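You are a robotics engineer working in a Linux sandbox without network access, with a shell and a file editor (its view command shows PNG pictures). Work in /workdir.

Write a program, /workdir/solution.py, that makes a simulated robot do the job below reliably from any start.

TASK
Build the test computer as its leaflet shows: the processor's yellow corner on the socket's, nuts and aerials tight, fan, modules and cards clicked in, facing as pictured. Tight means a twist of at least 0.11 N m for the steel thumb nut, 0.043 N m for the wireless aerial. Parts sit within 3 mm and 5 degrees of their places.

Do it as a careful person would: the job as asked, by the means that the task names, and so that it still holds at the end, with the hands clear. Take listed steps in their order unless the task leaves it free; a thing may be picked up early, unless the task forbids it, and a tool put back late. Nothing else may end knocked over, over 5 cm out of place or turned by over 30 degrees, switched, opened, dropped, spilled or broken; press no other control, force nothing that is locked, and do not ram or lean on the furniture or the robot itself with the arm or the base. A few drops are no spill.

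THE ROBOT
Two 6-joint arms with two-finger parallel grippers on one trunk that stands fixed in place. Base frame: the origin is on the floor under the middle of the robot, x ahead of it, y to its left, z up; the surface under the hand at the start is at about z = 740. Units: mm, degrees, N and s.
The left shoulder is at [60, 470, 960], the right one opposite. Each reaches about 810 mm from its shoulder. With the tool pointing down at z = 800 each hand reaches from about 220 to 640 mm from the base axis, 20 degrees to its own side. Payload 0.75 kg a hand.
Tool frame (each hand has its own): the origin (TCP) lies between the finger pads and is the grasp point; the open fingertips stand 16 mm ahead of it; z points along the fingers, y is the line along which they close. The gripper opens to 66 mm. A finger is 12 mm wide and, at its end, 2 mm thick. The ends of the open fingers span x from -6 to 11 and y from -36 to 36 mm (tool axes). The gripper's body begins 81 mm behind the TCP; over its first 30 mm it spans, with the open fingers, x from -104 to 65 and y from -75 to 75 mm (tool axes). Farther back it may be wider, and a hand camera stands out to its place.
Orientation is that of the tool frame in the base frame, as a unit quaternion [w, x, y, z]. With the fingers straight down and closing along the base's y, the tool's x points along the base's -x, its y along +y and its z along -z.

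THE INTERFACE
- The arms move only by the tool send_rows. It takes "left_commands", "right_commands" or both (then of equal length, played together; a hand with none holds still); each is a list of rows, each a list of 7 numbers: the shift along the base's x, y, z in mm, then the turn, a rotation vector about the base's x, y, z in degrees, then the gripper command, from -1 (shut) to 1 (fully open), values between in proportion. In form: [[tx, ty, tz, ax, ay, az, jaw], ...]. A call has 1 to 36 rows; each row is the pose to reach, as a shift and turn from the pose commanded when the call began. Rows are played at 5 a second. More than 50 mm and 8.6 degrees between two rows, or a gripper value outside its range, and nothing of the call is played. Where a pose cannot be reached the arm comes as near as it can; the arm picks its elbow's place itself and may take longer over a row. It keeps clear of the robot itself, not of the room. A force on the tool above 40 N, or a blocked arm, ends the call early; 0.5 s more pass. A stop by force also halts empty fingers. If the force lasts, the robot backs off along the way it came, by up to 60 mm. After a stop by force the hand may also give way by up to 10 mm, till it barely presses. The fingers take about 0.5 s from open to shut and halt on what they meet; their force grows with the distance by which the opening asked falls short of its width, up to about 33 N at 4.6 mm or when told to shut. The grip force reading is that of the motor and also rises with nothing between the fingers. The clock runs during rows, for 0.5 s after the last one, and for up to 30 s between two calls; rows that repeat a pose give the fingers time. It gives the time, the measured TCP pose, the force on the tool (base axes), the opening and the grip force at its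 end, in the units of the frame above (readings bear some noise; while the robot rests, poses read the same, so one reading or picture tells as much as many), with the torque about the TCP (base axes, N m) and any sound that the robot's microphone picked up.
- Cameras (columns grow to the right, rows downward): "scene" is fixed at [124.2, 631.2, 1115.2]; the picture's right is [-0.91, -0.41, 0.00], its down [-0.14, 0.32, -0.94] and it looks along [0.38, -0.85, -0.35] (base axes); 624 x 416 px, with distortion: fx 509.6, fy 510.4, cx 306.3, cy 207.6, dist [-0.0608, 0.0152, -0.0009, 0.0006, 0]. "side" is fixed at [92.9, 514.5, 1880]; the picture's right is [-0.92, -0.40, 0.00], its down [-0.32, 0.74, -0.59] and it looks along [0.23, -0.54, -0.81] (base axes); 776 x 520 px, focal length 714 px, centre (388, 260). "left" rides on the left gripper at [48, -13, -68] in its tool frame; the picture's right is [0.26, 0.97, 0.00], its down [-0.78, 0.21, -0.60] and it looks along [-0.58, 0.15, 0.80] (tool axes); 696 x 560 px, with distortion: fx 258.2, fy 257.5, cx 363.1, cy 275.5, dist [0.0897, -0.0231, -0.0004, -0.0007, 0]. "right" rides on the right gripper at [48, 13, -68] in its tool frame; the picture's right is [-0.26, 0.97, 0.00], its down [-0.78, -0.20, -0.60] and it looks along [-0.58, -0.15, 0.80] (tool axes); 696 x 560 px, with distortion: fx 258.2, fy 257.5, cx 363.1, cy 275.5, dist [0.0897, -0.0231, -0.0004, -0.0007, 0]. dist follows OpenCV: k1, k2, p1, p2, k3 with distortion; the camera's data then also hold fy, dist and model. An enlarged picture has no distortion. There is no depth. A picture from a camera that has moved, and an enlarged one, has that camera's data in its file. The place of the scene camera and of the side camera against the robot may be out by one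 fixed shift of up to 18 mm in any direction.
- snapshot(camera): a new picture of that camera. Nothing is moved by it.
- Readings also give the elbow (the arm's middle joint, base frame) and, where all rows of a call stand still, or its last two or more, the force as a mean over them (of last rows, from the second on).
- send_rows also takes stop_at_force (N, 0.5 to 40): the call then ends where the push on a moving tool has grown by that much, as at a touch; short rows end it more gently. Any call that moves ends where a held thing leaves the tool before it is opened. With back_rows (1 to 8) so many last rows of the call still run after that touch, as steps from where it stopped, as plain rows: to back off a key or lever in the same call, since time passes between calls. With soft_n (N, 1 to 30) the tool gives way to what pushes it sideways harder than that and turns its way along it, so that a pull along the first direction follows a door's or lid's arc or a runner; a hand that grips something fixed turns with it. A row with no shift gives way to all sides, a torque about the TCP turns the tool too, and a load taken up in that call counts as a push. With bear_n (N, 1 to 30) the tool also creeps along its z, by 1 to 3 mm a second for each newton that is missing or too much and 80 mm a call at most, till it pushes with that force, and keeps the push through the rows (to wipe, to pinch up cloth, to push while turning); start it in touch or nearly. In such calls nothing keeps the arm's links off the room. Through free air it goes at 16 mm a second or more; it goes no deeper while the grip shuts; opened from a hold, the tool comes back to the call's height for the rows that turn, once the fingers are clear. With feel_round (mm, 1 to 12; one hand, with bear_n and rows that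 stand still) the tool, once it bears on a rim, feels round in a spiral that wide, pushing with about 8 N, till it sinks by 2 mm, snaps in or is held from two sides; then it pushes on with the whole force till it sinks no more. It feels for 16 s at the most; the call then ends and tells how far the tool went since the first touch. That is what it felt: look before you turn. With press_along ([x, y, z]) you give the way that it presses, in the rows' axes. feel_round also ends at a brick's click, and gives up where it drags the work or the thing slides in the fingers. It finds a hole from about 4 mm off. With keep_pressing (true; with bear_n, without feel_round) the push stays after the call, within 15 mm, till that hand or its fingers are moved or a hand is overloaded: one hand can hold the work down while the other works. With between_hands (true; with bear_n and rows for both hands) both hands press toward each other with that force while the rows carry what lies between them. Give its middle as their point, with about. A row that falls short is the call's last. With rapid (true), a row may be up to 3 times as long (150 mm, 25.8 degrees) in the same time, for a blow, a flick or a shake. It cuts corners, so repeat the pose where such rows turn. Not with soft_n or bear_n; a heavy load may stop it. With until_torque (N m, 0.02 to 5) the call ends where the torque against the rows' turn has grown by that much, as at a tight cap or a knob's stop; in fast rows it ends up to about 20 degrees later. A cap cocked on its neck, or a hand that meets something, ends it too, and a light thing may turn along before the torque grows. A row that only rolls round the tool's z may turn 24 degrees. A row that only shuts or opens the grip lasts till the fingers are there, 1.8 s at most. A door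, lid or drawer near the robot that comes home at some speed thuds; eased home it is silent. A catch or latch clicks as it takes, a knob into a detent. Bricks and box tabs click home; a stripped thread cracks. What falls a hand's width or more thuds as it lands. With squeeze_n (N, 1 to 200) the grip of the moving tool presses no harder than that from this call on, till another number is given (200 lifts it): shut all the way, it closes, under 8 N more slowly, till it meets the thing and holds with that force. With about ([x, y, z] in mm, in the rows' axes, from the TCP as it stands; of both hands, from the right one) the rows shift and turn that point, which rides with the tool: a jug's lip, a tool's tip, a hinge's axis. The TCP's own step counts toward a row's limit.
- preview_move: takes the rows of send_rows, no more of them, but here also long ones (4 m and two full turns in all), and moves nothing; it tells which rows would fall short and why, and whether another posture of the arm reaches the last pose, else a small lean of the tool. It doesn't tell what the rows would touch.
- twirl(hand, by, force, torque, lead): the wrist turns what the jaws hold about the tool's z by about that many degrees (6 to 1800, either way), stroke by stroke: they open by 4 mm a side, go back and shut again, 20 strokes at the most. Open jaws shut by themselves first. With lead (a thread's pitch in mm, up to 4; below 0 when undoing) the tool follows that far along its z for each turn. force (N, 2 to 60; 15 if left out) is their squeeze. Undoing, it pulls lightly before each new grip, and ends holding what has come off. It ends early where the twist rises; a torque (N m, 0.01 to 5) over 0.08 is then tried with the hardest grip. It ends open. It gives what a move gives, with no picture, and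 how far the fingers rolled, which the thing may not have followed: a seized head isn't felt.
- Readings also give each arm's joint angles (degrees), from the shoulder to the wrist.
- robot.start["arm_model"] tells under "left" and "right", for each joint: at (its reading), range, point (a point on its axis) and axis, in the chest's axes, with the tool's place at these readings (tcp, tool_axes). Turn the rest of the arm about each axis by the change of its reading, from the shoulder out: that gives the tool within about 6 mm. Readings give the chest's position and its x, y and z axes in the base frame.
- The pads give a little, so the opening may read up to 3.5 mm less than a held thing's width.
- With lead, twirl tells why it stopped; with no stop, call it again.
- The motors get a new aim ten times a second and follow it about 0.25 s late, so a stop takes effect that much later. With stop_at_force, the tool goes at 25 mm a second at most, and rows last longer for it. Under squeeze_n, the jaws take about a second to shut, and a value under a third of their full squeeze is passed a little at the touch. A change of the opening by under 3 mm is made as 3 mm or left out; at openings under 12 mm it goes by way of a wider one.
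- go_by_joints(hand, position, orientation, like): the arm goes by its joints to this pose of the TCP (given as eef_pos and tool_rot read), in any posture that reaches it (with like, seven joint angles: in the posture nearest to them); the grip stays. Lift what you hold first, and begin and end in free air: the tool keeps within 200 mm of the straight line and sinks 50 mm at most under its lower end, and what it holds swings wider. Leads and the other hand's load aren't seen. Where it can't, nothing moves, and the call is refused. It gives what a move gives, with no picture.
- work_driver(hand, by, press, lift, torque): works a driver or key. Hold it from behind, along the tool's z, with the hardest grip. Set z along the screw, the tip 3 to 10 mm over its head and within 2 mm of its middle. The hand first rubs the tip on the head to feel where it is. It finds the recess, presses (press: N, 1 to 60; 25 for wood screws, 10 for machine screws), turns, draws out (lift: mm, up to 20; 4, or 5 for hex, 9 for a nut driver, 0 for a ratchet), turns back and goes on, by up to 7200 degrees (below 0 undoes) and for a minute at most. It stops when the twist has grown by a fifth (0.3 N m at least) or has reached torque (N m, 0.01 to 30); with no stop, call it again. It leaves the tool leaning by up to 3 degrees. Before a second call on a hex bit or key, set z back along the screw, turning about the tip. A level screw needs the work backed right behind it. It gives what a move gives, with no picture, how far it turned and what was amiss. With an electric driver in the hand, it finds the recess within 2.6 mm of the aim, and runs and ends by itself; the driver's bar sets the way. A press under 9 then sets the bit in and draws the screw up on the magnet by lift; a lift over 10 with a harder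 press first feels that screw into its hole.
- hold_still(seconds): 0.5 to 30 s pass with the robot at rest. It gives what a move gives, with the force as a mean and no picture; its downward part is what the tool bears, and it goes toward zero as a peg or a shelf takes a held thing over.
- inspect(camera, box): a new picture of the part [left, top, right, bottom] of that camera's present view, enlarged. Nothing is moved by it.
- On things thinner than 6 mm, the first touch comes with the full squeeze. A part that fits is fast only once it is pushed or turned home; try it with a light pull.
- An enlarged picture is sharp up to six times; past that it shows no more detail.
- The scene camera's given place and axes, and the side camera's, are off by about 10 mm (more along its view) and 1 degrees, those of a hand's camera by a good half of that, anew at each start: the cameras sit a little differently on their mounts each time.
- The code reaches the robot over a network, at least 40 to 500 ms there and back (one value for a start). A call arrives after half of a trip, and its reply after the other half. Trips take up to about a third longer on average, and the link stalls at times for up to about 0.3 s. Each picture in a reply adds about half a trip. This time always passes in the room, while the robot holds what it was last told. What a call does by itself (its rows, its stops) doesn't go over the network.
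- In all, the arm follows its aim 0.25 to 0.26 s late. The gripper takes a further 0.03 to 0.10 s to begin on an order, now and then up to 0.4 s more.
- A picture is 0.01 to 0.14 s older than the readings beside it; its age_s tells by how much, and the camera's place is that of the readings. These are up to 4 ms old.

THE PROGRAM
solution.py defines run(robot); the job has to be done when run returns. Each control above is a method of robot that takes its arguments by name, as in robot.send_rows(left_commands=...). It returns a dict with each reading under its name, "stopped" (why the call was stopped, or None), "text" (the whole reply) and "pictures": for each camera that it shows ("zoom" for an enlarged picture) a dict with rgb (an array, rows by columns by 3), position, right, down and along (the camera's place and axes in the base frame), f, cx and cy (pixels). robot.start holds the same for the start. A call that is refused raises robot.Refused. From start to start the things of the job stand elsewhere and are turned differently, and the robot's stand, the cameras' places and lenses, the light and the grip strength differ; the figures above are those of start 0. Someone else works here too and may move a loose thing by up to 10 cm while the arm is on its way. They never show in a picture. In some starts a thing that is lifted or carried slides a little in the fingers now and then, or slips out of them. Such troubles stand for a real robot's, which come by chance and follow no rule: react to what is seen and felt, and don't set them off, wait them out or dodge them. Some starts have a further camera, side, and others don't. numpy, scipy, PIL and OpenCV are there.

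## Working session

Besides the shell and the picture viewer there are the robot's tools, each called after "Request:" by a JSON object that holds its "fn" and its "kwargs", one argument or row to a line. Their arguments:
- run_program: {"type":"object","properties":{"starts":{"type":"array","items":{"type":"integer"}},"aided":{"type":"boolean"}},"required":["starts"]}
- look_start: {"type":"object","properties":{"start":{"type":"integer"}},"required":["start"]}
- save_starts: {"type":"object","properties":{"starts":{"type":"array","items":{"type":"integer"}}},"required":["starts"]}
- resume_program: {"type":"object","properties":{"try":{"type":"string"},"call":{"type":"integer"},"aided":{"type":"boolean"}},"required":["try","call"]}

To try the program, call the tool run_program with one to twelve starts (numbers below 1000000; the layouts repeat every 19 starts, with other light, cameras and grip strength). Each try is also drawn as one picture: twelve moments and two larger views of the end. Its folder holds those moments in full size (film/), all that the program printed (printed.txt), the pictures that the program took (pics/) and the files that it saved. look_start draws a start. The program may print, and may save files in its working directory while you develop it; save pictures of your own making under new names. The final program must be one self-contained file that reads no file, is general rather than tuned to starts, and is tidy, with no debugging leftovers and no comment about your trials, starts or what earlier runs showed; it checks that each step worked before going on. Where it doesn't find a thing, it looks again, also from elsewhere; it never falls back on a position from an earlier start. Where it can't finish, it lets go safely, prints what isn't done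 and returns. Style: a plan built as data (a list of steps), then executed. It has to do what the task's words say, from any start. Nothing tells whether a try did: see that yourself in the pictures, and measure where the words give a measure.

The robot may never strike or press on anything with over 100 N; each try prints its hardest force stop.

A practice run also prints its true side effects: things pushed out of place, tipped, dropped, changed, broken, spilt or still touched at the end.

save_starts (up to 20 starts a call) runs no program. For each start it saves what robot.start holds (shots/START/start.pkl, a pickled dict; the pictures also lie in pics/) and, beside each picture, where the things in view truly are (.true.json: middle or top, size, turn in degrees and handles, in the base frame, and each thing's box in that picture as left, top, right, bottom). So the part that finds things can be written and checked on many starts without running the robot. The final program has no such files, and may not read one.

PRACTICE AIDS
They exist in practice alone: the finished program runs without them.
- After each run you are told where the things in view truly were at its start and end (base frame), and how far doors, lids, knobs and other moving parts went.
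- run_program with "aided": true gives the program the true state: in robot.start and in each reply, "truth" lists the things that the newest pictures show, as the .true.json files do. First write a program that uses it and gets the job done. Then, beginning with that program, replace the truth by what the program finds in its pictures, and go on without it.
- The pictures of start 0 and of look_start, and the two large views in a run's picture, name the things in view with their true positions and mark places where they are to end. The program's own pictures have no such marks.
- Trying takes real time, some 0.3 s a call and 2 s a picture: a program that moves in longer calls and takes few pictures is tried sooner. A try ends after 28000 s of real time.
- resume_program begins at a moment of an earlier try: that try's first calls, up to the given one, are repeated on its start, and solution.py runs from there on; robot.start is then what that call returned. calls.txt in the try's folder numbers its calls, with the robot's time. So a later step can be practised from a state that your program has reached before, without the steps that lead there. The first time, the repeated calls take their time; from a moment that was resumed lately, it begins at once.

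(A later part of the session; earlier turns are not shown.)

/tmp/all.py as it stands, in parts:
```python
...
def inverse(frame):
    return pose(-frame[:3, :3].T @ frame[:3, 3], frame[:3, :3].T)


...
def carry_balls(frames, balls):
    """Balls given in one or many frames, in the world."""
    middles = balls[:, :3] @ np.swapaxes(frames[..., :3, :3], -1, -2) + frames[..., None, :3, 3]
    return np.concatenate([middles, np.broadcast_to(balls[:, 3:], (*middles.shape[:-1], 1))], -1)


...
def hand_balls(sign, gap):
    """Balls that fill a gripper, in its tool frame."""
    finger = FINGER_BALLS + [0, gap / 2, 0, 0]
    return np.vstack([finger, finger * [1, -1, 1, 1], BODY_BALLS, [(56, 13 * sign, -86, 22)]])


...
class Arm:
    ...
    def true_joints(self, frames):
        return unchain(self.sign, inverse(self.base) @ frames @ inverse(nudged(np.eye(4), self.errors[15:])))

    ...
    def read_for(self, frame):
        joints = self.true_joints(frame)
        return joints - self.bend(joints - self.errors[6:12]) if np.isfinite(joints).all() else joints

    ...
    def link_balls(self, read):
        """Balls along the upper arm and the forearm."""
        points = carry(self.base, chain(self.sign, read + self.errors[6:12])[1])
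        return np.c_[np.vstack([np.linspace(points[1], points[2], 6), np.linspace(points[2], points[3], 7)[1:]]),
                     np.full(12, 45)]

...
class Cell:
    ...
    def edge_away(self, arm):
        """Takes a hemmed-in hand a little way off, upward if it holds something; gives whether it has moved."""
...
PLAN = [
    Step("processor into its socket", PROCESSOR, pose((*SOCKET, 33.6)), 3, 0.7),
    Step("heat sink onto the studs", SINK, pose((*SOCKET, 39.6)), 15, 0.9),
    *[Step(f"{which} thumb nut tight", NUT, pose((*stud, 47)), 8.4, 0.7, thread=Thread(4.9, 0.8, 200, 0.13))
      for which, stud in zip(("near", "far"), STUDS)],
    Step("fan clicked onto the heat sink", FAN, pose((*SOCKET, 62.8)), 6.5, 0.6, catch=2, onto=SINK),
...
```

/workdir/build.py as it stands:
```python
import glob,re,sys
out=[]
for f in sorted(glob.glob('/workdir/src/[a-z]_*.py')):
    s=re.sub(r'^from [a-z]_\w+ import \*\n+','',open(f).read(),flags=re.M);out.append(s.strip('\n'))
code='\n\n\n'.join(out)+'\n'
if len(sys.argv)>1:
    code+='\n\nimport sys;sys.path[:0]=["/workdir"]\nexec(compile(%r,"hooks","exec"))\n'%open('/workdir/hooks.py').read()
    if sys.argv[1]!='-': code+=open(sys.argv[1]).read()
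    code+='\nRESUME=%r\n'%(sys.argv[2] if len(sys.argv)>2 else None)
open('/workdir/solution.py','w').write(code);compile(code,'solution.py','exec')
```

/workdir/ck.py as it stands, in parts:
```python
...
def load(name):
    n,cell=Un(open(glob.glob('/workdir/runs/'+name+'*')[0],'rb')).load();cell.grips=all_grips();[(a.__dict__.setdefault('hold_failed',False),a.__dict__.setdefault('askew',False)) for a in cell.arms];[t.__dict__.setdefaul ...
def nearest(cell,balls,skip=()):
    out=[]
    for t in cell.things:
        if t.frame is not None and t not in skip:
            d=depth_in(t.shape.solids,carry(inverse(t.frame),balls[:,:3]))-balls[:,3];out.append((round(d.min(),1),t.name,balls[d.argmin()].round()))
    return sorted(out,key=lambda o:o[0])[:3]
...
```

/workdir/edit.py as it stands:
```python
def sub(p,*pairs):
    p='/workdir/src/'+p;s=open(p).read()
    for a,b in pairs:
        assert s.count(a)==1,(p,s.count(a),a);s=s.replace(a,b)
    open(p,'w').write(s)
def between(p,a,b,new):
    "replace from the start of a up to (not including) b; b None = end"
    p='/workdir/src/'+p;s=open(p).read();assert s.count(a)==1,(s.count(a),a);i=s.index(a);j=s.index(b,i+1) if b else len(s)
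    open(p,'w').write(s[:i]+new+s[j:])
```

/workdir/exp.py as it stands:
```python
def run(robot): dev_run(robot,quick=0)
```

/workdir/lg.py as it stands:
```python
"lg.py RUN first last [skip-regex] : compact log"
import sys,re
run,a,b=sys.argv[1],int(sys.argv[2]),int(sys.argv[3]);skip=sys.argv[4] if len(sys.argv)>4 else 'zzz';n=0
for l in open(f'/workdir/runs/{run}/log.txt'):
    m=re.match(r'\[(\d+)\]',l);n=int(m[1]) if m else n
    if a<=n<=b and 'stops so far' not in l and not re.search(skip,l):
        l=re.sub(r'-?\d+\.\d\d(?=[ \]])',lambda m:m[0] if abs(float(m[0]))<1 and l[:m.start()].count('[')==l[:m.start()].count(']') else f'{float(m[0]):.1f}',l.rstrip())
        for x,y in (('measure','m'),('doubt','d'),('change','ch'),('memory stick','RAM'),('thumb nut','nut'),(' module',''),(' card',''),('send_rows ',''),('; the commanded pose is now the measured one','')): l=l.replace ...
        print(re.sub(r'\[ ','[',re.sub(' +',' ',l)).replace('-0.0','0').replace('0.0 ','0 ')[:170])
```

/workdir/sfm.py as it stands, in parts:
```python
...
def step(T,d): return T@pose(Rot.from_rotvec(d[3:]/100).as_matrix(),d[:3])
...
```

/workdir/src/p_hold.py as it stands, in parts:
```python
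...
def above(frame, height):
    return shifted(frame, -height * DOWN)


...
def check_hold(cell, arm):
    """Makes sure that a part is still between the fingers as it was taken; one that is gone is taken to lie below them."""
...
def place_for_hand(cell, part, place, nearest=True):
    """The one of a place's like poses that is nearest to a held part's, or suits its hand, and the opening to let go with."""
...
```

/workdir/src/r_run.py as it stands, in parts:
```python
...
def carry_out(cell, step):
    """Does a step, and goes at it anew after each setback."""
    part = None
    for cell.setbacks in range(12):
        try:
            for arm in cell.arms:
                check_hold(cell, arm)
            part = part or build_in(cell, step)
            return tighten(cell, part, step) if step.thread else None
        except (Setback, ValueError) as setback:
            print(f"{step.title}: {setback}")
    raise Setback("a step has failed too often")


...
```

Request:
{"fn": "run_program", "kwargs": {
  "starts": [38,26,29,30]
}}

```text
start 38: the program ran to its end; ended at 3090 s after 1207 calls; force stops 0; side effects: none; picture: runs/046_start38/film.png
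truly, at the start (base frame, mm): processor middle [320.0, 80.0, 765.0], turned -90.0 degrees; copper heat sink middle [299.0, 169.0, 767.0], turned -71.0 degrees; steel thumb nut middle [542.0, 106.0, 759.0], turned -170.0 degrees; steel thumb nut middle [590.0, -116.0, 748.0], turned -131.0 degrees; cooler fan middle [400.0, 80.0, 759.0], turned -90.0 degrees; red memory stick middle [495.0, -305.0, 773.0], turned -90.0 degrees; red memory stick middle [495.0, -350.0, 773.0], turned -90.0 degrees; yellow power module middle [528.0, -475.0, 756.0], turned -90.0 degrees; orange drive module middle [450.0, -415.0, 778.0], turned -90.0 degrees; graphics card middle [334.0, -472.0, 760.0], turned 162.0 degrees; blue sound card middle [315.0, -372.0, 780.0], turned -90.0 degrees; wireless aerial middle [540.0, 200.0, 803.0], turned -90.0 degrees; wireless aerial middle [485.0, 145.0, 803.0], turned -90.0 degrees; test bench mainboard middle [440.0, -120.0, 774.0], turned -90.0 degrees; computer parts board middle [425.0, -120.0, 751.0], turned -90.0 degrees; test computer leaflet middle [751.0, -116.0, 873.0], turned -99.0 degrees
truly, at the end (base frame, mm): processor middle [473.0, -85.0, 776.0], turned -91.0 degrees; copper heat sink middle [472.0, -86.0, 794.0], turned -91.0 degrees; steel thumb nut middle [413.0, -84.0, 794.0], turned 75.0 degrees; steel thumb nut middle [533.0, -85.0, 794.0], turned -6.0 degrees; cooler fan middle [472.0, -86.0, 810.0], turned 179.0 degrees; red memory stick middle [473.0, -17.0, 790.0], turned 89.0 degrees; red memory stick middle [472.0, -153.0, 790.0], turned -90.0 degrees; yellow power module middle [503.0, -205.0, 792.0], turned 90.0 degrees; orange drive module middle [431.0, -205.0, 795.0], turned -91.0 degrees; graphics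 card middle [379.0, -71.0, 804.0], turned -91.0 degrees; blue sound card middle [337.0, -46.0, 797.0], turned -90.0 degrees; wireless aerial middle [350.0, -248.0, 833.0], turned 110.0 degrees; wireless aerial middle [520.0, -249.0, 833.0], turned -172.0 degrees
!! [192] near thumb nut tight: the thumb nut is not where it was
stock 179 0:60 1:60 2:364 3:369 4:67 5:96 6:54 7:59 8:131 9:105 10:59 11:170 12:192 calls 1207 sim 3090 MB 658

start 26: the program ran to its end; ended at 2724 s after 1437 calls; force stops 0; side effects: none; picture: runs/046_start26/film.png
truly, at the start (base frame, mm): processor middle [370.0, 130.0, 765.0], turned -90.0 degrees; copper heat sink middle [365.0, 247.0, 767.0], turned -90.0 degrees; steel thumb nut middle [637.0, 60.0, 747.0], turned 91.0 degrees; steel thumb nut middle [314.0, 101.0, 752.0], turned -180.0 degrees; cooler fan middle [304.0, -90.0, 754.0], turned -176.0 degrees; red memory stick middle [545.0, -255.0, 773.0], turned -90.0 degrees; red memory stick middle [545.0, -300.0, 773.0], turned -90.0 degrees; yellow power module middle [667.0, -346.0, 747.0], turned -11.0 degrees; orange drive module middle [500.0, -365.0, 778.0], turned -90.0 degrees; graphics card middle [425.0, -322.0, 787.0], turned -90.0 degrees; blue sound card middle [365.0, -322.0, 780.0], turned -90.0 degrees; wireless aerial middle [590.0, 250.0, 803.0], turned -90.0 degrees; wireless aerial middle [535.0, 195.0, 803.0], turned -90.0 degrees; test bench mainboard middle [490.0, -70.0, 774.0], turned -90.0 degrees; computer parts board middle [475.0, -70.0, 751.0], turned -90.0 degrees
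truly, at the end (base frame, mm): processor middle [520.0, -41.0, 776.0], turned -91.0 degrees; copper heat sink middle [521.0, -41.0, 794.0], turned -91.0 degrees; steel thumb nut middle [580.0, -41.0, 794.0], turned -121.0 degrees; steel thumb nut middle [460.0, -39.0, 794.0], turned 60.0 degrees; cooler fan middle [521.0, -41.0, 810.0], turned -2.0 degrees; red memory stick middle [521.0, 28.0, 790.0], turned 89.0 degrees; red memory stick middle [518.0, -108.0, 790.0], turned -91.0 degrees; yellow power module middle [549.0, -161.0, 792.0], turned -91.0 degrees; orange drive module middle [477.0, -160.0, 795.0], turned -91.0 degrees; graphics card middle [426.0, -26.0, 804.0], turned -91.0 degrees; blue sound card middle [385.0, 0.0, 797.0], turned -91.0 degrees; wireless aerial middle [396.0, -202.0, 833.0], turned -124.0 degrees; wireless aerial middle [566.0, -205.0, 833.0], turned -113.0 degrees
!! [356] far thumb nut tight: there is no room to hold the thumb nut
!! [413] far thumb nut tight: the left hand did not get hold of the thumb nut
stock 175 0:50 1:52 2:246 3:574 4:51 5:97 6:49 7:56 8:114 9:63 10:54 11:178 12:131 calls 1437 sim 2724 MB 656

start 29: the program ran to its end; ended at 2776 s after 1208 calls; force stops 0; side effects: none; picture: runs/046_start29/film.png
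truly, at the start (base frame, mm): processor middle [370.0, 230.0, 765.0], turned -90.0 degrees; copper heat sink middle [391.0, 423.0, 761.0], turned 128.0 degrees; steel thumb nut middle [503.0, 244.0, 759.0], turned -89.0 degrees; steel thumb nut middle [647.0, 181.0, 748.0], turned 171.0 degrees; cooler fan middle [379.0, 312.0, 759.0], turned 106.0 degrees; red memory stick middle [545.0, -155.0, 773.0], turned -90.0 degrees; red memory stick middle [545.0, -200.0, 773.0], turned -90.0 degrees; yellow power module middle [306.0, -254.0, 754.0], turned -180.0 degrees; orange drive module middle [500.0, -265.0, 778.0], turned -90.0 degrees; graphics card middle [425.0, -222.0, 787.0], turned -90.0 degrees; blue sound card middle [365.0, -222.0, 780.0], turned -90.0 degrees; wireless aerial middle [590.0, 350.0, 803.0], turned -90.0 degrees; wireless aerial middle [535.0, 295.0, 803.0], turned -90.0 degrees; computer parts board middle [475.0, 30.0, 751.0], turned -90.0 degrees; test bench mainboard middle [490.0, 30.0, 774.0], turned -90.0 degrees
truly, at the end (base frame, mm): processor middle [524.0, 70.0, 776.0], turned -89.0 degrees; copper heat sink middle [523.0, 70.0, 794.0], turned -90.0 degrees; steel thumb nut middle [464.0, 69.0, 794.0], turned 94.0 degrees; steel thumb nut middle [584.0, 71.0, 794.0], turned 100.0 degrees; cooler fan middle [523.0, 70.0, 810.0], turned -89.0 degrees; red memory stick middle [522.0, 138.0, 790.0], turned 91.0 degrees; red memory stick middle [524.0, 2.0, 790.0], turned -89.0 degrees; yellow power module middle [557.0, -50.0, 792.0], turned 91.0 degrees; orange drive module middle [485.0, -51.0, 795.0], turned 91.0 degrees; graphics card middle [430.0, 81.0, 804.0], turned -89.0 degrees; blue sound card middle [387.0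, 105.0, 797.0], turned -89.0 degrees; wireless aerial middle [405.0, -96.0, 833.0], turned -85.0 degrees; wireless aerial middle [575.0, -93.0, 833.0], turned -55.0 degrees
stock 153 0:53 1:57 2:273 3:402 4:53 5:107 6:58 7:74 8:112 9:52 10:58 11:170 12:157 calls 1208 sim 2776 MB 606

start 30: the program ran to its end; ended at 2794 s after 1398 calls; force stops 2, the hardest at 40 N; side effects: none; picture: runs/046_start30/film.png
truly, at the start (base frame, mm): processor middle [370.0, 130.0, 765.0], turned -90.0 degrees; copper heat sink middle [515.0, 130.0, 767.0], turned -93.0 degrees; steel thumb nut middle [587.0, 288.0, 748.0], turned -154.0 degrees; steel thumb nut middle [309.0, 199.0, 748.0], turned -167.0 degrees; cooler fan middle [502.0, 306.0, 754.0], turned 28.0 degrees; red memory stick middle [545.0, -255.0, 773.0], turned -90.0 degrees; red memory stick middle [545.0, -300.0, 773.0], turned -90.0 degrees; yellow power module middle [307.0, -362.0, 754.0], turned -180.0 degrees; orange drive module middle [500.0, -365.0, 778.0], turned -90.0 degrees; graphics card middle [662.0, -328.0, 778.0], turned -7.0 degrees; blue sound card middle [365.0, -322.0, 780.0], turned -90.0 degrees; wireless aerial middle [590.0, 250.0, 803.0], turned -90.0 degrees; wireless aerial middle [535.0, 195.0, 803.0], turned -90.0 degrees; test bench mainboard middle [490.0, -70.0, 774.0], turned -90.0 degrees; computer parts board middle [475.0, -70.0, 751.0], turned -90.0 degrees
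truly, at the end (base frame, mm): processor middle [519.0, -30.0, 776.0], turned -89.0 degrees; copper heat sink middle [519.0, -30.0, 794.0], turned 91.0 degrees; steel thumb nut middle [579.0, -29.0, 794.0], turned 78.0 degrees; steel thumb nut middle [459.0, -31.0, 794.0], turned -69.0 degrees; cooler fan middle [519.0, -30.0, 810.0], turned 0.0 degrees; red memory stick middle [517.0, 38.0, 790.0], turned -89.0 degrees; red memory stick middle [520.0, -98.0, 790.0], turned -89.0 degrees; yellow power module middle [553.0, -149.0, 792.0], turned 91.0 degrees; orange drive module middle [481.0, -151.0, 795.0], turned -89.0 degrees; graphics card middle [425.0, -19.0, 804.0], turned -89.0 degrees; blue sound card middle [382.0, 4.0, 797.0], turned -89.0 degrees; wireless aerial middle [402.0, -197.0, 833.0], turned -100.0 degrees; wireless aerial middle [572.0, -193.0, 833.0], turned -92.0 degrees
!! [154] heat sink onto the studs: the left arm was stopped in row 5 (left hand): the force on the tool passed its limit at 40 N (the readings are from after the stop); the commanded pose is now the measured o
!! [156] heat sink onto the studs: the left arm was stopped in row 4 (left hand): the force on the tool passed its limit at 40 N (the readings are from after the stop); the commanded pose is now the measured o
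!! [1061] graphics card clicked in: no free way for the right arm
!! [1061] graphics card clicked in: no free way for the right arm
!! [1061] graphics card clicked in: no free way for the right arm
stock 148 0:59 1:116 2:271 3:433 4:53 5:72 6:59 7:52 8:142 9:101 10:50 11:169 12:179 calls 1398 sim 2794 MB 608
```

```bash
cd /workdir; ./py lg.py 046_start30 120 215; echo ......; ./py lg.py 046_start30 1040 1120 press
```

```text
[125] seat processor 0.76 [-0.2 -0.5 -0.6 0.2 0.1 -0.1]
[125] STEP 1 heat sink onto the studs sim 246s
[131] find heat sink 0.40 [-2.8 211.8 26.8] tilt 0.2 moved 30.4 2 twins [0.4 0.2]
[131] plan heat sink left set in 0.0s 7.5
[140] land 4 calls [-0.4 0.4 -0.6 0.1 0.1 0.1]
[142] shut left gap 53.6 force 24.8
[142] take heat sink left tilt 51 open 66 sup 0.65 refit [0.5 -0.3 0.6 -0.3 -1. -0.4] gap 53.6/54.0 miss [-0.2 0.1 -0.2 0 0.2 0.3]
[144] m heat sink sup 0.58 gap 53.6 ch [-0.2 -0.2 0.7 -0.6 0.5 0.4] d [0.7]
[144] plan heat sink left set in 0.0s 2.2
[144] set_in left tilt 50.400000000000006
[149] m heat sink sup 0.54 gap 53.6 ch [0.8 0.2 -0.5 0.9 0. -0.6] d [0.2 0.1]
[153] >> stopped in row 5 (left hand): the force on the tool passed its limit at 40 N (the readings are from after the stop); the commanded pose is now the md one
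[154] stopped the left arm was stopped in row 5 (left hand): the force on the tool passed its limit at 40 N (the readings are from after the stop); the commanded pose is 
!! heat sink onto the studs: the left arm was stopped in row 5 (left hand): the force on the tool passed its limit at 40 N (the readings are from after the stop); the com
[154] plan heat sink left hand over 0.4s 10 L:hand over R:set in
[155] >> stopped in row 4 (left hand): the force on the tool passed its limit at 40 N (the readings are from after the stop); the commanded pose is now the md one
[156] stopped the left arm was stopped in row 4 (left hand): the force on the tool passed its limit at 40 N (the readings are from after the stop); the commanded pose is 
!! heat sink onto the studs: the left arm was stopped in row 4 (left hand): the force on the tool passed its limit at 40 N (the readings are from after the stop); the com
[156] plan heat sink left hand over 0.4s 10.6 L:hand over R:set in
[163] board slid [-3.8 4.3 -0.1 0.1 0 1.1]
[166] m heat sink sup 0.55 gap 53.6 ch [-0.4 -0.5 1.4 0.6 1.1 0.5] d [0.1 0.1]
[168] m heat sink sup 0.55 gap 53.6 ch [0 0 -0. -0.1 0.1 -0. ] d [0.1 0.1]
[177] land 8 calls [0.1 -0.8 -0.9 -0.3 0.1 -0.1]
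[179] shut right gap 53.6 force 24.4
[179] take heat sink right tilt 52 open 64 sup 0.58 refit [3.5 -3.6 -0.7 1.3 0.2 -2.1] gap 53.6/54.0 miss [0.8 0.5 0.4 0.1 -0.4 0.0]
[182] m heat sink sup 0.55 gap 53.6 ch [-0.1 0 0.1 -0.3 0.2 -0.1] d [0.1]
[182] plan heat sink right set in 0.0s 1.1
[182] set_in right tilt 49.900000000000006
[189] m heat sink sup 0.61 gap 53.6 ch [-0.7 -0.2 -0.7 0.6 -0.1 0.3 ] d [0.1 0.1]
[197] land 8 calls [0 0.1 -1.9 -0.3 0.2 0]
[198] press 3 0N [0.5 0.3 8.5]
[199] press 3 0N [0.7 0.4 7. ]
[200] press 3 0N [0.6 0.6 4.3]
[201] press 3 0N [0.4 0.4 0.7]
[204] m heat sink sup 0.62 gap 53.6 ch [0.6 0.1 -0.5 -0.2 0.4 0. ] d [0.1 0.1]
[209] seat heat sink 0.62 [0.4 0.4 -0.7 0.6 0.3 -0.3]
[209] STEP 2 near nut tight sim 414s
......
[1042] seat yellow 0.71 [-0.3 -1.4 -0.3 -1.9 -0.1 -0.4]
[1042] STEP 9 graphics clicked in sim 2024s
[1047] find graphics 0.42 [171.9 -263.7 37.5] tilt 10 moved 3.5 1 twins [0.4 0.4 0.2 0.5]
[1047] plan graphics right hand over 0.6s 15.7 R:hand over L:set in
[1057] land 4 calls [0.2 0.3 0.9 0.1 0.1 0.1]
[1059] shut right gap 17.6 force 25.4
[1059] take graphics right tilt 71 open 38 sup 0.85 refit [-0.1 -0.1 0.1 0.3 0 0.4] gap 17.6/18.0 miss [0.4 0.5 1.1 0.1 0.1 0]
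[1061] m graphics sup 0.88 gap 17.6 ch [-0.1 0.1 -0.2 0.1 -0.7 -0.3] d [0.7]
[1061] plan graphics right hand over 0.6s 7.4 R:hand over L:set in
!! graphics clicked in: no free way for the right arm
[1061] plan graphics right hand over 0.6s 7.4 R:hand over L:set in
!! graphics clicked in: no free way for the right arm
[1061] plan graphics right hand over 0.6s 7.4 R:hand over L:set in
!! graphics clicked in: no free way for the right arm
[1061] plan graphics right hand over 0.6s 7.4 R:hand over L:set in
[1067] m graphics sup 0.74 gap 17.6 ch [0.1 0.3 -2.3 0.5 0.5 0.3] d [0.2 0.3]
[1072] land 4 calls [0.4 -0.5 1.1 -0.1 0.1 0.3]
[1074] shut left gap 17.6 force 24.9
[1074] take graphics left tilt 45 open 28 sup 0.69 refit [0.4 -3.1 2.4 -0.2 -0.7 0] gap 17.6/18.0 miss [0.7 -0.4 1.3 -0.1 -0.1 0.3]
[1077] m graphics sup 0.69 gap 17.6 ch [0.3 0.3 -0.5 0.3 0.6 -0.2] d [0.4]
[1077] plan graphics left set in 0.0s 0.3
[1077] set_in left tilt 10.300000000000011
[1085] m graphics sup 0.61 gap 17.6 ch [-2.5 -1.0 0. -0.6 0.7 -0.2] d [0.2 0.1]
[1088] land 3 calls [-0.2 -0.1 1.4 -0.3 -0.1 0.2]
[1093] >> heard: snap
[1099] seat graphics 0.66 [-0.2 -1.1 1.3 0 0.1 -0.3]
[1099] STEP 10 sound clicked in sim 2161s
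[1105] find sound 0.66 [-125.9 -251.1 40.5 ] tilt 0.3 moved 0.5 0 twins [0.7 0.5 0.5 0.3]
[1105] plan sound right set in 0.0s 1.5
[1114] land 4 calls [0.2 0.2 0.1 0 0 -0.1]
[1116] shut right gap 8.0 force 25.0
[1116] take sound right tilt 10 open 29 sup 0.74 refit [-0.3 0.6 0.3 0.2 0 -0.5] gap 8.0/9.0 miss [0.1 0.6 0.2 0 0 -0.1]
[1119] m sound sup 0.62 gap 8.0 ch [0.4 0.1 -0.7 0.9 -0.1 0.1] d [0.7]
[1119] plan sound right set in 0.0s 1.3
[1119] set_in right tilt 10.099999999999994
```

```bash
cd /workdir && ./py lg.py 046_start26 335 560 'press|land|shut'; echo ....; ./py lg.py 046_start38 170 215 'press|land|shut'
```

```text
[342] >> stopped in row 3 (right hand): the torque grew by the amount asked; the commanded pose is now the md one
[343] stopped the right arm was stopped in row 3 (right hand): the torque grew by the amount asked; the commanded pose is now the md one
[347] seat nut 0.77 [-0.2 -0.2 -1.6 0.3 -2.0 -0. ]
[347] STEP 3 far nut tight sim 736s
[356] find nut 0.33 [151.1 124.1 7.2] tilt 79.0 moved 5.3 175 twins [0.3 0.1]
[356] shoved nut [0. 0. 0.]
!! far nut tight: there is no room to hold the nut
[366] find nut 0.41 [152.2 129.1 7.8] tilt 92.6 moved 5.1 169 twins [0.4 0.2]
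[386] shoved nut [-0.4 40. 0. ]
[395] find nut 0.48 [152.1 162.3 8.0] tilt 92.5 moved 6.8 58 twins [0.5 0.2]
[395] plan nut left put down 2.0s 36.2 L:put down R:set in
[413] take nut left tilt 34 open 22 sup 0.68 refit [-0.7 0 -0.5 0 0 -0.6] gap 21.7/15.5 miss [-13.1 17.8 34.4 0.1 -0.3 0.2 ]
!! far nut tight: the left hand did not get hold of the nut
[422] find nut 0.41 [153.3 162.1 8.7] tilt 92.7 moved 1.4 31 twins [0.4 0.3]
[422] plan nut left put down 2.3s 34.8 L:put down R:set in
[435] take nut left tilt 36 open 22 sup 0.66 refit [-0.4 -0.4 -1.4 0.1 -0.3 -0.3] gap 14.4/15.5 miss [0.9 0.2 2.0 0.5 0.2 0.1]
[438] m nut sup 0.66 gap 14.4 ch [-0.4 0.3 2.0 0.2 2.4 0.6] d [0.7]
[438] plan nut left put down 1.7s 10.7 L:put down R:set in
[441] m nut sup 0.69 gap 14.4 ch [0 -0.2 -1.6 -0.2 -1.7 -0.4] d [0.7]
[458] board slid [-1.8 0.7 1.0 0.2 0.1 0.4]
[462] find nut 0.44 [-139.2 49.8 20. ] tilt 90.7 moved 1.4 6 twins [0.4 0.3]
[462] plan nut right set in 0.0s 3.8
[475] take nut right tilt 52 open 36 sup 0.72 refit [0.6 0.3 -0.3 0 -1.2 1.8] gap 14.1/15.5 miss [-0.8 0.2 0.8 -0.1 -0.1 0.2]
[479] m nut sup 0.66 gap 14.1 ch [1.1 0 -3.3 0.1 -2.6 0.0] d [0.7]
[482] m nut sup 0.67 gap 14.1 ch [-0.2 0.2 -0.2 -0.1 -0.8 -0.1] d [0.7]
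[482] plan nut right set in 0.0s 1.2
[482] set_in right tilt 43.5
[489] board slid [1.2 -1.6 0.2 -0.1 -0.1 0.1]
[493] m nut sup 0.58 gap 14.1 ch [-1.2 0.1 2.9 -0.1 6.6 -0.1] d [0.1 0.1]
[497] m nut sup 0.54 gap 14.1 ch [0.5 -0.1 -0.3 -0. 0.9 0.1] d [0.1 0.1]
[512] m nut sup 0.51 gap 14.1 ch [-1.6 -0.2 1.4 0.1 -0.2 0] d [0.1 0.2]
[515] board slid [-3.4 -2.8 -0.1 -0.1 0 -1.3]
[521] m nut sup 0.61 gap 14.1 ch [1.2 0.2 -1.1 0.1 4.3 0.1] d [0.1 0.2]
[525] m nut sup 0.60 gap 14.1 ch [0 -0.1 -0.1 0.1 -0.1 0.1] d [0.1 0.1]
[538] m nut sup 0.60 gap 14.1 ch [-0.4 0.2 0.8 -0.3 2.4 -0.1] d [0.1 0.2]
[544] seat nut 0.64 [0.2 -0.3 -0.6 0.8 -0.2 0]
[544] stroke right spare 14 len 96 tilt 36.0 [-0.5 -4.8 26.6] 0.2s
....
[171] m heat sink sup 0.57 gap 53.6 ch [-0.1 -0.1 0.6 0 -0.2 -0.1] d [0.1 0.1]
[176] seat heat sink 0.60 [-0.8 -0.1 -0.6 -0.5 0.1 0.1]
[176] STEP 2 near nut tight sim 427s
[186] find nut 0.48 [149.5 4.0 7.6] tilt 91.4 moved 0.5 84 twins [0.5 0.3 ]
[186] plan nut right put down 7.9s 29.3 R:put down R:set in
[192] take nut right tilt 31 open 26 sup 0.01 refit [-0.6 0.1 -0.2 -0.1 0.1 0.2] gap 26.7/15.5 miss [-7.4 -21.6 39.9 0.1 0 -0.1]
!! near nut tight: the nut is not where it was
[201] find nut 0.41 [102.7 226.1 19.5] tilt 91.1 moved 0.4 0 twins [0.4 0.2]
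[201] plan nut left put down 5.6s 17.2 L:put down R:set in
[215] take nut left tilt 17 open 22 sup 0.55 refit [-0.7 -0.1 0.1 -0.1 0 0.5] gap 14.1/15.5 miss [0 0.9 -0.4 0 -0.2 -0.3 ]
```

```bash
cd /workdir && sed -n 140,160p runs/046_start30/calls.txt | tr '\n' ';'; ls runs/046_start30/pics | grep -E "^1(4[5-9]|5[0-9]|6[0-3]).*png" | tr '\n' ' '; cat > t_.py <<'E'
from ck import *
cell=load('046_start30/ck_0144')
arm=cell.arms[0];part=arm.held;step=PLAN[1]
place,gap=place_for_hand(cell,part,step.place,False)
for h in (29,14,0):
    T=above(place,h)@inverse(arm.in_hand);print(h,T[:3,2].round(2),T[:3,3].round(),arm.true_joints(T).round(),nearest(cell,carry_balls(T,hand_balls(arm.sign,54)),[part]));print('  links',nearest(cell,arm.link_balls(arm.read_for(T)),[part]))
import numpy as np
M=np.loadtxt('runs/046_start30/moves.txt')
for m in M[(M[:,0]>=144)&(M[:,0]<=160)]: print(int(m[0]),m[1],'aim',m[11:17].round(1),'read-aim',(m[23:29]-m[11:17]).round(1))
E
./py t_.py | sed 's/np.float64//g'; ./py - <<'E'
from PIL import Image
import glob
fs=sorted(glob.glob('runs/046_start30/pics/14[6-9]_*.png'));print(fs)
ims=[Image.open(f).resize((464,373)) for f in fs[:4]]
o=Image.new('RGB',(464*4,373));[o.paste(im,(464*i,0)) for i,im in enumerate(ims)];o.save('/tmp/a.png')
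E
```

```text
140 279.5 s send_rows;141 280.7 s send_rows;142 282.0 s send_rows;143 284.3 s send_rows;144 284.5 s snapshot;145 293.4 s send_rows;146 299.4 s send_rows;147 299.6 s snapshot;148 300.2 s snapshot;149 300.4 s inspect;150 304.0 s send_rows;151 305.2 s send_rows;152 306.5 s send_rows;153 308.2 s send_rows;154 309.0 s go_by_joints;155 311.6 s send_rows;156 312.5 s go_by_joints;157 321.6 s send_rows;158 323.6 s send_rows;159 324.9 s send_rows;160 331.4 s send_rows;1453_right.png 1459_right.png 1460_zoom.png 146_right.png 147_zoom.png 148_left.png 149_zoom.png 151_left.png 152_zoom.png 155_left.png 156_zoom.png 161_left.png 162_zoom.png 29 [ 0.77 -0.01 -0.64] [17. 37. 93.] [ 60.  63.  45. -53.  56.  85.] [((38.2), 'processor', array([24., 66., 78.,  1.])), ((41.7), 'mainboard', array([24., 66., 78.,  1.])), ((64.4), 'tray', array([24., 66., 78.,  1.]))]
  links [((-84.9), 'deck', array([-427.,  542.,  220.,   45.])), ((142.8), 'mainboard', array([-137.,   39.,  221.,   45.])), ((164.3), 'tray', array([-137.,   39.,  221.,   45.]))]
14 [ 0.77 -0.01 -0.64] [17. 37. 78.] [ 60.  64.  44. -54.  55.  86.] [((24.1), 'processor', array([24., 66., 63.,  1.])), ((27.5), 'mainboard', array([24., 66., 63.,  1.])), ((49.4), 'tray', array([24., 66., 63.,  1.]))]
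  links [((-84.9), 'deck', array([-427.,  542.,  220.,   45.])), ((128.2), 'mainboard', array([-137.,   39.,  206.,   45.])), ((149.3), 'tray', array([-137.,   39.,  206.,   45.]))]
0 [ 0.77 -0.01 -0.64] [17. 37. 64.] [ 60.  66.  44. -55.  54.  87.] [((12.6), 'processor', array([24., 66., 49.,  1.])), ((14.5), 'mainboard', array([24., 66., 49.,  1.])), ((35.4), 'tray', array([24., 66., 49.,  1.]))]
  links [((-84.9), 'deck', array([-427.,  542.,  220.,   45.])), ((114.6), 'mainboard', array([-137.,   39.,  192.,   45.])), ((135.3), 'tray', array([-137.,   39.,  192.,   45.]))]
145 -1.0 aim [ 60.6  62.2  44.5 -55.   55.4  83.3] read-aim [ 0.1  0.3 -0.2  0.6  0.3 -0.5]
146 1.0 aim [ 23.   44.8  66.2  54.5  59.8 -63.7] read-aim [-0.1  0.   0.3  0.   0.  -0. ]
150 -1.0 aim [ 60.6  64.   42.3 -54.9  56.5  82.5] read-aim [ 0.   0.2  0.6  0.1 -0.3  0.5]
151 -1.0 aim [ 60.6  64.4  42.3 -55.1  56.3  82.8] read-aim [ 0.1  0.4 -0.4  0.3  0.1 -0.4]
152 -1.0 aim [ 60.6  64.8  42.2 -55.3  56.1  83.2] read-aim [ 0.   0.4 -0.5  0.4  0.3 -0.5]
158 -1.0 aim [  44.7   34.2  101.4   81.3   33.3 -116.8] read-aim [-0.1  0.2  0.1 -0.2 -0.1  0. ]
160 1.0 aim [ 40.3  29.  106.4  80.8  37.4  63.4] read-aim [-0.   0.3  0.7  2.6 -0.2 -2.3]
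['runs/046_start30/pics/146_right.png', 'runs/046_start30/pics/147_zoom.png', 'runs/046_start30/pics/148_left.png', 'runs/046_start30/pics/149_zoom.png']
```

View /tmp/a.png

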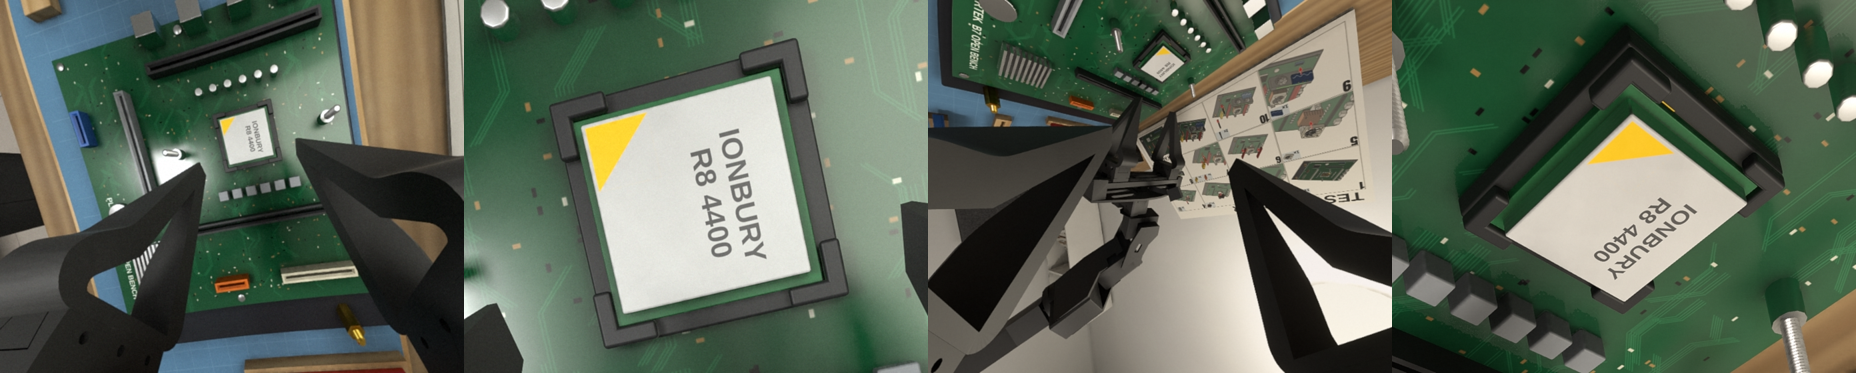

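```bash
cd /workdir && cat > /tmp/e.py <<'E'
from edit import *
sub('r_run.py',("""                check_hold(cell, arm)
            part = part or""","""                check_hold(cell, arm)
                if arm.held:
                    cell.edge_away(arm)
            part = part or"""))
E
./py /tmp/e.py; ./py build.py exp.py
```

```text
(no output)
```

Request:
{"fn": "run_program", "kwargs": {
  "starts": [31,32,33,35,36,37]
}}

```text
start 31: the program ran to its end; ended at 3082 s after 1366 calls; force stops 0; side effects: none; picture: runs/047_start31/film.png
truly, at the start (base frame, mm): processor middle [370.0, 230.0, 765.0], turned -90.0 degrees; copper heat sink middle [383.0, 416.0, 763.0], turned -17.0 degrees; steel thumb nut middle [307.0, 172.0, 748.0], turned -39.0 degrees; steel thumb nut middle [517.0, 261.0, 760.0], turned 82.0 degrees; cooler fan middle [609.0, 413.0, 747.0], turned -150.0 degrees; red memory stick middle [545.0, -155.0, 773.0], turned -90.0 degrees; red memory stick middle [545.0, -200.0, 773.0], turned -90.0 degrees; yellow power module middle [686.0, -241.0, 747.0], turned -80.0 degrees; orange drive module middle [500.0, -265.0, 778.0], turned -90.0 degrees; graphics card middle [322.0, -222.0, 761.0], turned 92.0 degrees; blue sound card middle [365.0, -222.0, 780.0], turned -90.0 degrees; wireless aerial middle [590.0, 350.0, 803.0], turned -90.0 degrees; wireless aerial middle [535.0, 295.0, 803.0], turned -90.0 degrees; test bench mainboard middle [490.0, 30.0, 774.0], turned -90.0 degrees; computer parts board middle [475.0, 30.0, 751.0], turned -90.0 degrees
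truly, at the end (base frame, mm): processor middle [524.0, 69.0, 776.0], turned -89.0 degrees; copper heat sink middle [524.0, 68.0, 794.0], turned -89.0 degrees; steel thumb nut middle [464.0, 69.0, 794.0], turned 46.0 degrees; steel thumb nut middle [584.0, 70.0, 794.0], turned 75.0 degrees; cooler fan middle [524.0, 68.0, 810.0], turned -89.0 degrees; red memory stick middle [523.0, 137.0, 790.0], turned 91.0 degrees; red memory stick middle [524.0, 1.0, 790.0], turned -90.0 degrees; yellow power module middle [557.0, -51.0, 792.0], turned 91.0 degrees; orange drive module middle [485.0, -51.0, 795.0], turned 90.0 degrees; graphics card middle [430.0, 82.0, 804.0], turned -90.0 degrees; blue sound card middle [388.0, 106.0, 797.0], turned -90.0 degrees; wireless aerial middle [405.0, -96.0, 833.0], turned -88.0 degrees; wireless aerial middle [575.0, -94.0, 833.0], turned -171.0 degrees
stock 243 0:50 1:61 2:305 3:446 4:70 5:100 6:65 7:71 8:128 9:87 10:62 11:208 12:176 calls 1366 sim 3082 MB 671

start 32: the program ran to its end; ended at 4271 s after 2366 calls; force stops 2, the hardest at 40 N; side effects: none; picture: runs/047_start32/film.png
truly, at the start (base frame, mm): processor middle [420.0, 130.0, 765.0], turned -90.0 degrees; copper heat sink middle [423.0, 282.0, 766.0], turned 155.0 degrees; steel thumb nut middle [623.0, 170.0, 760.0], turned 177.0 degrees; steel thumb nut middle [652.0, 333.0, 748.0], turned 85.0 degrees; cooler fan middle [354.0, 6.0, 755.0], turned -100.0 degrees; red memory stick middle [595.0, -255.0, 773.0], turned -90.0 degrees; red memory stick middle [595.0, -300.0, 773.0], turned -90.0 degrees; yellow power module middle [387.0, -386.0, 759.0], turned -174.0 degrees; orange drive module middle [550.0, -365.0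, 778.0], turned -90.0 degrees; graphics card middle [475.0, -322.0, 787.0], turned -90.0 degrees; blue sound card middle [415.0, -322.0, 780.0], turned -90.0 degrees; wireless aerial middle [640.0, 250.0, 803.0], turned -90.0 degrees; wireless aerial middle [585.0, 195.0, 803.0], turned -90.0 degrees; test bench mainboard middle [540.0, -70.0, 774.0], turned -90.0 degrees; computer parts board middle [525.0, -70.0, 751.0], turned -90.0 degrees
truly, at the end (base frame, mm): processor middle [560.0, -43.0, 776.0], turned -92.0 degrees; copper heat sink middle [559.0, -44.0, 794.0], turned -92.0 degrees; steel thumb nut middle [620.0, -45.0, 794.0], turned -68.0 degrees; steel thumb nut middle [500.0, -41.0, 794.0], turned 157.0 degrees; cooler fan middle [559.0, -44.0, 810.0], turned 88.0 degrees; red memory stick middle [562.0, 25.0, 790.0], turned 88.0 degrees; red memory stick middle [557.0, -111.0, 790.0], turned -92.0 degrees; yellow power module middle [587.0, -164.0, 792.0], turned -92.0 degrees; orange drive module middle [515.0, -162.0, 795.0], turned -92.0 degrees; graphics card middle [467.0, -27.0, 804.0], turned -92.0 degrees; blue sound card middle [425.0, -1.0, 797.0], turned -92.0 degrees; wireless aerial middle [433.0, -203.0, 833.0], turned 161.0 degrees; wireless aerial middle [603.0, -209.0, 833.0], turned 93.0 degrees
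!! [95] processor into its socket: the right arm was stopped in row 36 (right hand): the held thing left the tool; the commanded pose is now the measured one
!! [95] processor into its socket: the processor has slipped from the right hand
!! [616] far thumb nut tight: the left hand did not get hold of the thumb nut
!! [1377] fan clicked onto the heat sink: the right arm was stopped in row 4 (right hand): the force on the tool passed its limit at 40 N (the readings are from after the stop); the commanded pose is now the me
!! [1514] fan clicked onto the heat sink: the right arm was stopped in row 4 (right hand): the force on the tool passed its limit at 40 N (the readings are from after the stop); the commanded pose is now the me
stock 235 0:98 1:93 2:350 3:763 4:305 5:107 6:107 7:57 8:195 9:110 10:52 11:243 12:183 calls 2366 sim 4271 MB 601

start 33: the program ran to its end; ended at 2991 s after 1537 calls; force stops 2, the hardest at 45 N; side effects: none; picture: runs/047_start33/film.png
truly, at the start (base frame, mm): processor middle [370.0, 130.0, 765.0], turned -90.0 degrees; copper heat sink middle [319.0, 249.0, 766.0], turned -18.0 degrees; steel thumb nut middle [402.0, 266.0, 760.0], turned 67.0 degrees; steel thumb nut middle [513.0, 304.0, 748.0], turned 77.0 degrees; cooler fan middle [462.0, 161.0, 759.0], turned -84.0 degrees; red memory stick middle [545.0, -255.0, 773.0], turned -90.0 degrees; red memory stick middle [545.0, -300.0, 773.0], turned -90.0 degrees; yellow power module middle [676.0, -338.0, 747.0], turned 54.0 degrees; orange drive module middle [500.0, -365.0, 778.0], turned -90.0 degrees; graphics card middle [425.0, -322.0, 787.0], turned -90.0 degrees; blue sound card middle [365.0, -322.0, 780.0], turned -90.0 degrees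; wireless aerial middle [590.0, 250.0, 803.0], turned -90.0 degrees; wireless aerial middle [535.0, 195.0, 803.0], turned -90.0 degrees; test bench mainboard middle [490.0, -70.0, 774.0], turned -90.0 degrees; computer parts board middle [475.0, -70.0, 751.0], turned -90.0 degrees
truly, at the end (base frame, mm): processor middle [523.0, -31.0, 776.0], turned -89.0 degrees; copper heat sink middle [523.0, -32.0, 794.0], turned 91.0 degrees; steel thumb nut middle [462.0, -32.0, 794.0], turned 105.0 degrees; steel thumb nut middle [582.0, -30.0, 794.0], turned 127.0 degrees; cooler fan middle [523.0, -32.0, 810.0], turned 180.0 degrees; red memory stick middle [520.0, 37.0, 790.0], turned -89.0 degrees; red memory stick middle [523.0, -99.0, 790.0], turned -89.0 degrees; yellow power module middle [557.0, -150.0, 792.0], turned -89.0 degrees; orange drive module middle [485.0, -152.0, 795.0], turned -89.0 degrees; graphics card middle [428.0, -21.0, 804.0], turned -88.0 degrees; blue sound card middle [385.0, 3.0, 797.0], turned -89.0 degrees; wireless aerial middle [405.0, -198.0, 833.0], turned 154.0 degrees; wireless aerial middle [575.0, -194.0, 833.0], turned 148.0 degrees
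!! [742] fan clicked onto the heat sink: the left arm was stopped in row 4 (left hand): the force on the tool passed its limit at 43 N (the readings are from after the stop); the commanded pose is now the meas
!! [916] left memory stick clicked in: the left arm was stopped in row 4 (left hand): the force on the tool passed its limit at 45 N (the readings are from after the stop); the commanded pose is now the measur
stock 259 0:51 1:54 2:287 3:378 4:142 5:251 6:49 7:55 8:125 9:60 10:58 11:231 12:204 calls 1537 sim 2991 MB 735

start 35: the program ran to its end; ended at 2872 s after 1341 calls; force stops 0; side effects: none; picture: runs/047_start35/film.png
truly, at the start (base frame, mm): processor middle [370.0, 230.0, 765.0], turned -90.0 degrees; copper heat sink middle [368.0, 408.0, 755.0], turned 89.0 degrees; steel thumb nut middle [456.0, 420.0, 747.0], turned -130.0 degrees; steel thumb nut middle [512.0, 333.0, 760.0], turned 106.0 degrees; cooler fan middle [311.0, 88.0, 755.0], turned 3.0 degrees; red memory stick middle [545.0, -155.0, 773.0], turned -90.0 degrees; red memory stick middle [545.0, -200.0, 773.0], turned -90.0 degrees; yellow power module middle [633.0, -302.0, 756.0], turned -6.0 degrees; orange drive module middle [500.0, -265.0, 778.0], turned -90.0 degrees; graphics card middle [425.0, -222.0, 787.0], turned -90.0 degrees; blue sound card middle [365.0, -222.0, 780.0], turned -90.0 degrees; wireless aerial middle [590.0, 350.0, 803.0], turned -90.0 degrees; wireless aerial middle [535.0, 295.0, 803.0], turned -90.0 degrees; test bench mainboard middle [490.0, 30.0, 774.0], turned -90.0 degrees; computer parts board middle [475.0, 30.0, 751.0], turned -90.0 degrees
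truly, at the end (base frame, mm): processor middle [525.0, 67.0, 776.0], turned -90.0 degrees; copper heat sink middle [525.0, 67.0, 794.0], turned -90.0 degrees; steel thumb nut middle [585.0, 67.0, 794.0], turned 132.0 degrees; steel thumb nut middle [465.0, 68.0, 794.0], turned 33.0 degrees; cooler fan middle [525.0, 67.0, 810.0], turned -180.0 degrees; red memory stick middle [525.0, 135.0, 790.0], turned 90.0 degrees; red memory stick middle [524.0, -1.0, 790.0], turned -90.0 degrees; yellow power module middle [556.0, -53.0, 792.0], turned 90.0 degrees; orange drive module middle [484.0, -52.0, 795.0], turned 90.0 degrees; graphics card middle [431.0, 80.0, 804.0], turned -90.0 degrees; blue sound card middle [389.0, 105.0, 797.0], turned -90.0 degrees; wireless aerial middle [403.0, -96.0, 833.0], turned -89.0 degrees; wireless aerial middle [573.0, -97.0, 833.0], turned 137.0 degrees
!! [880] yellow module clicked in: the yellow module is not where it was
stock 206 0:51 1:64 2:235 3:406 4:61 5:109 6:139 7:55 8:157 9:65 10:50 11:203 12:176 calls 1341 sim 2872 MB 596

start 36: the program ran to its end; ended at 2713 s after 1257 calls; force stops 0; side effects: none; picture: runs/047_start36/film.png
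truly, at the start (base frame, mm): processor middle [320.0, 180.0, 765.0], turned -90.0 degrees; copper heat sink middle [426.0, 363.0, 755.0], turned 90.0 degrees; steel thumb nut middle [595.0, 369.0, 748.0], turned -105.0 degrees; steel thumb nut middle [571.0, 244.0, 760.0], turned 84.0 degrees; cooler fan middle [389.0, 253.0, 759.0], turned 132.0 degrees; red memory stick middle [495.0, -205.0, 773.0], turned -90.0 degrees; red memory stick middle [495.0, -250.0, 773.0], turned -90.0 degrees; yellow power module middle [590.0, -305.0, 754.0], turned 0.0 degrees; orange drive module middle [450.0, -315.0, 778.0], turned -90.0 degrees; graphics card middle [375.0, -272.0, 787.0], turned -90.0 degrees; blue sound card middle [315.0, -272.0, 780.0], turned -90.0 degrees; wireless aerial middle [540.0, 300.0, 803.0], turned -90.0 degrees; wireless aerial middle [485.0, 245.0, 803.0], turned -90.0 degrees; test bench mainboard middle [440.0, -20.0, 774.0], turned -90.0 degrees; computer parts board middle [425.0, -20.0, 751.0], turned -90.0 degrees; test computer leaflet middle [709.0, -36.0, 873.0], turned -85.0 degrees
truly, at the end (base frame, mm): processor middle [474.0, 20.0, 776.0], turned -90.0 degrees; copper heat sink middle [473.0, 19.0, 794.0], turned -89.0 degrees; steel thumb nut middle [534.0, 20.0, 794.0], turned 66.0 degrees; steel thumb nut middle [414.0, 19.0, 794.0], turned 93.0 degrees; cooler fan middle [473.0, 19.0, 810.0], turned 0.0 degrees; red memory stick middle [473.0, 88.0, 790.0], turned 91.0 degrees; red memory stick middle [474.0, -48.0, 790.0], turned 90.0 degrees; yellow power module middle [506.0, -100.0, 792.0], turned 90.0 degrees; orange drive module middle [434.0, -101.0, 795.0], turned -89.0 degrees; graphics card middle [380.0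, 32.0, 804.0], turned -90.0 degrees; blue sound card middle [337.0, 56.0, 797.0], turned -90.0 degrees; wireless aerial middle [354.0, -145.0, 833.0], turned -87.0 degrees; wireless aerial middle [524.0, -144.0, 833.0], turned -175.0 degrees
!! [193] near thumb nut tight: the left hand did not get hold of the thumb nut
stock 216 0:54 1:52 2:363 3:362 4:63 5:106 6:116 7:52 8:104 9:56 10:51 11:165 12:165 calls 1257 sim 2713 MB 602

start 37: the program ran to its end; ended at 2643 s after 1264 calls; force stops 0; side effects: none; picture: runs/047_start37/film.png
truly, at the start (base frame, mm): processor middle [320.0, 280.0, 765.0], turned -90.0 degrees; copper heat sink middle [335.0, 412.0, 767.0], turned 37.0 degrees; steel thumb nut middle [500.0, 418.0, 760.0], turned 76.0 degrees; steel thumb nut middle [593.0, 119.0, 748.0], turned 135.0 degrees; cooler fan middle [514.0, 276.0, 759.0], turned 170.0 degrees; red memory stick middle [495.0, -105.0, 773.0], turned -90.0 degrees; red memory stick middle [495.0, -150.0, 773.0], turned -90.0 degrees; yellow power module middle [302.0, -250.0, 759.0], turned -157.0 degrees; orange drive module middle [450.0, -215.0, 778.0], turned -90.0 degrees; graphics card middle [375.0, -172.0, 787.0], turned -90.0 degrees; blue sound card middle [315.0, -172.0, 780.0], turned -90.0 degrees; wireless aerial middle [540.0, 400.0, 803.0], turned -90.0 degrees; wireless aerial middle [485.0, 345.0, 803.0], turned -90.0 degrees; test bench mainboard middle [440.0, 80.0, 774.0], turned -90.0 degrees; computer parts board middle [425.0, 80.0, 751.0], turned -90.0 degrees
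truly, at the end (base frame, mm): processor middle [476.0, 116.0, 776.0], turned -90.0 degrees; copper heat sink middle [475.0, 115.0, 794.0], turned -90.0 degrees; steel thumb nut middle [535.0, 116.0, 794.0], turned 51.0 degrees; steel thumb nut middle [415.0, 116.0, 794.0], turned 32.0 degrees; cooler fan middle [475.0, 115.0, 810.0], turned -90.0 degrees; red memory stick middle [475.0, 184.0, 790.0], turned 90.0 degrees; red memory stick middle [475.0, 48.0, 790.0], turned -90.0 degrees; yellow power module middle [506.0, -4.0, 792.0], turned -90.0 degrees; orange drive module middle [434.0, -4.0, 795.0], turned 89.0 degrees; graphics card middle [381.0, 128.0, 804.0], turned -91.0 degrees; blue sound card middle [340.0, 154.0, 797.0], turned -90.0 degrees; wireless aerial middle [354.0, -48.0, 833.0], turned -59.0 degrees; wireless aerial middle [524.0, -48.0, 833.0], turned 168.0 degrees
!! [188] near thumb nut tight: the thumb nut is not where it was
stock 216 0:49 1:51 2:386 3:263 4:61 5:103 6:62 7:61 8:88 9:116 10:50 11:182 12:170 calls 1264 sim 2643 MB 619
```

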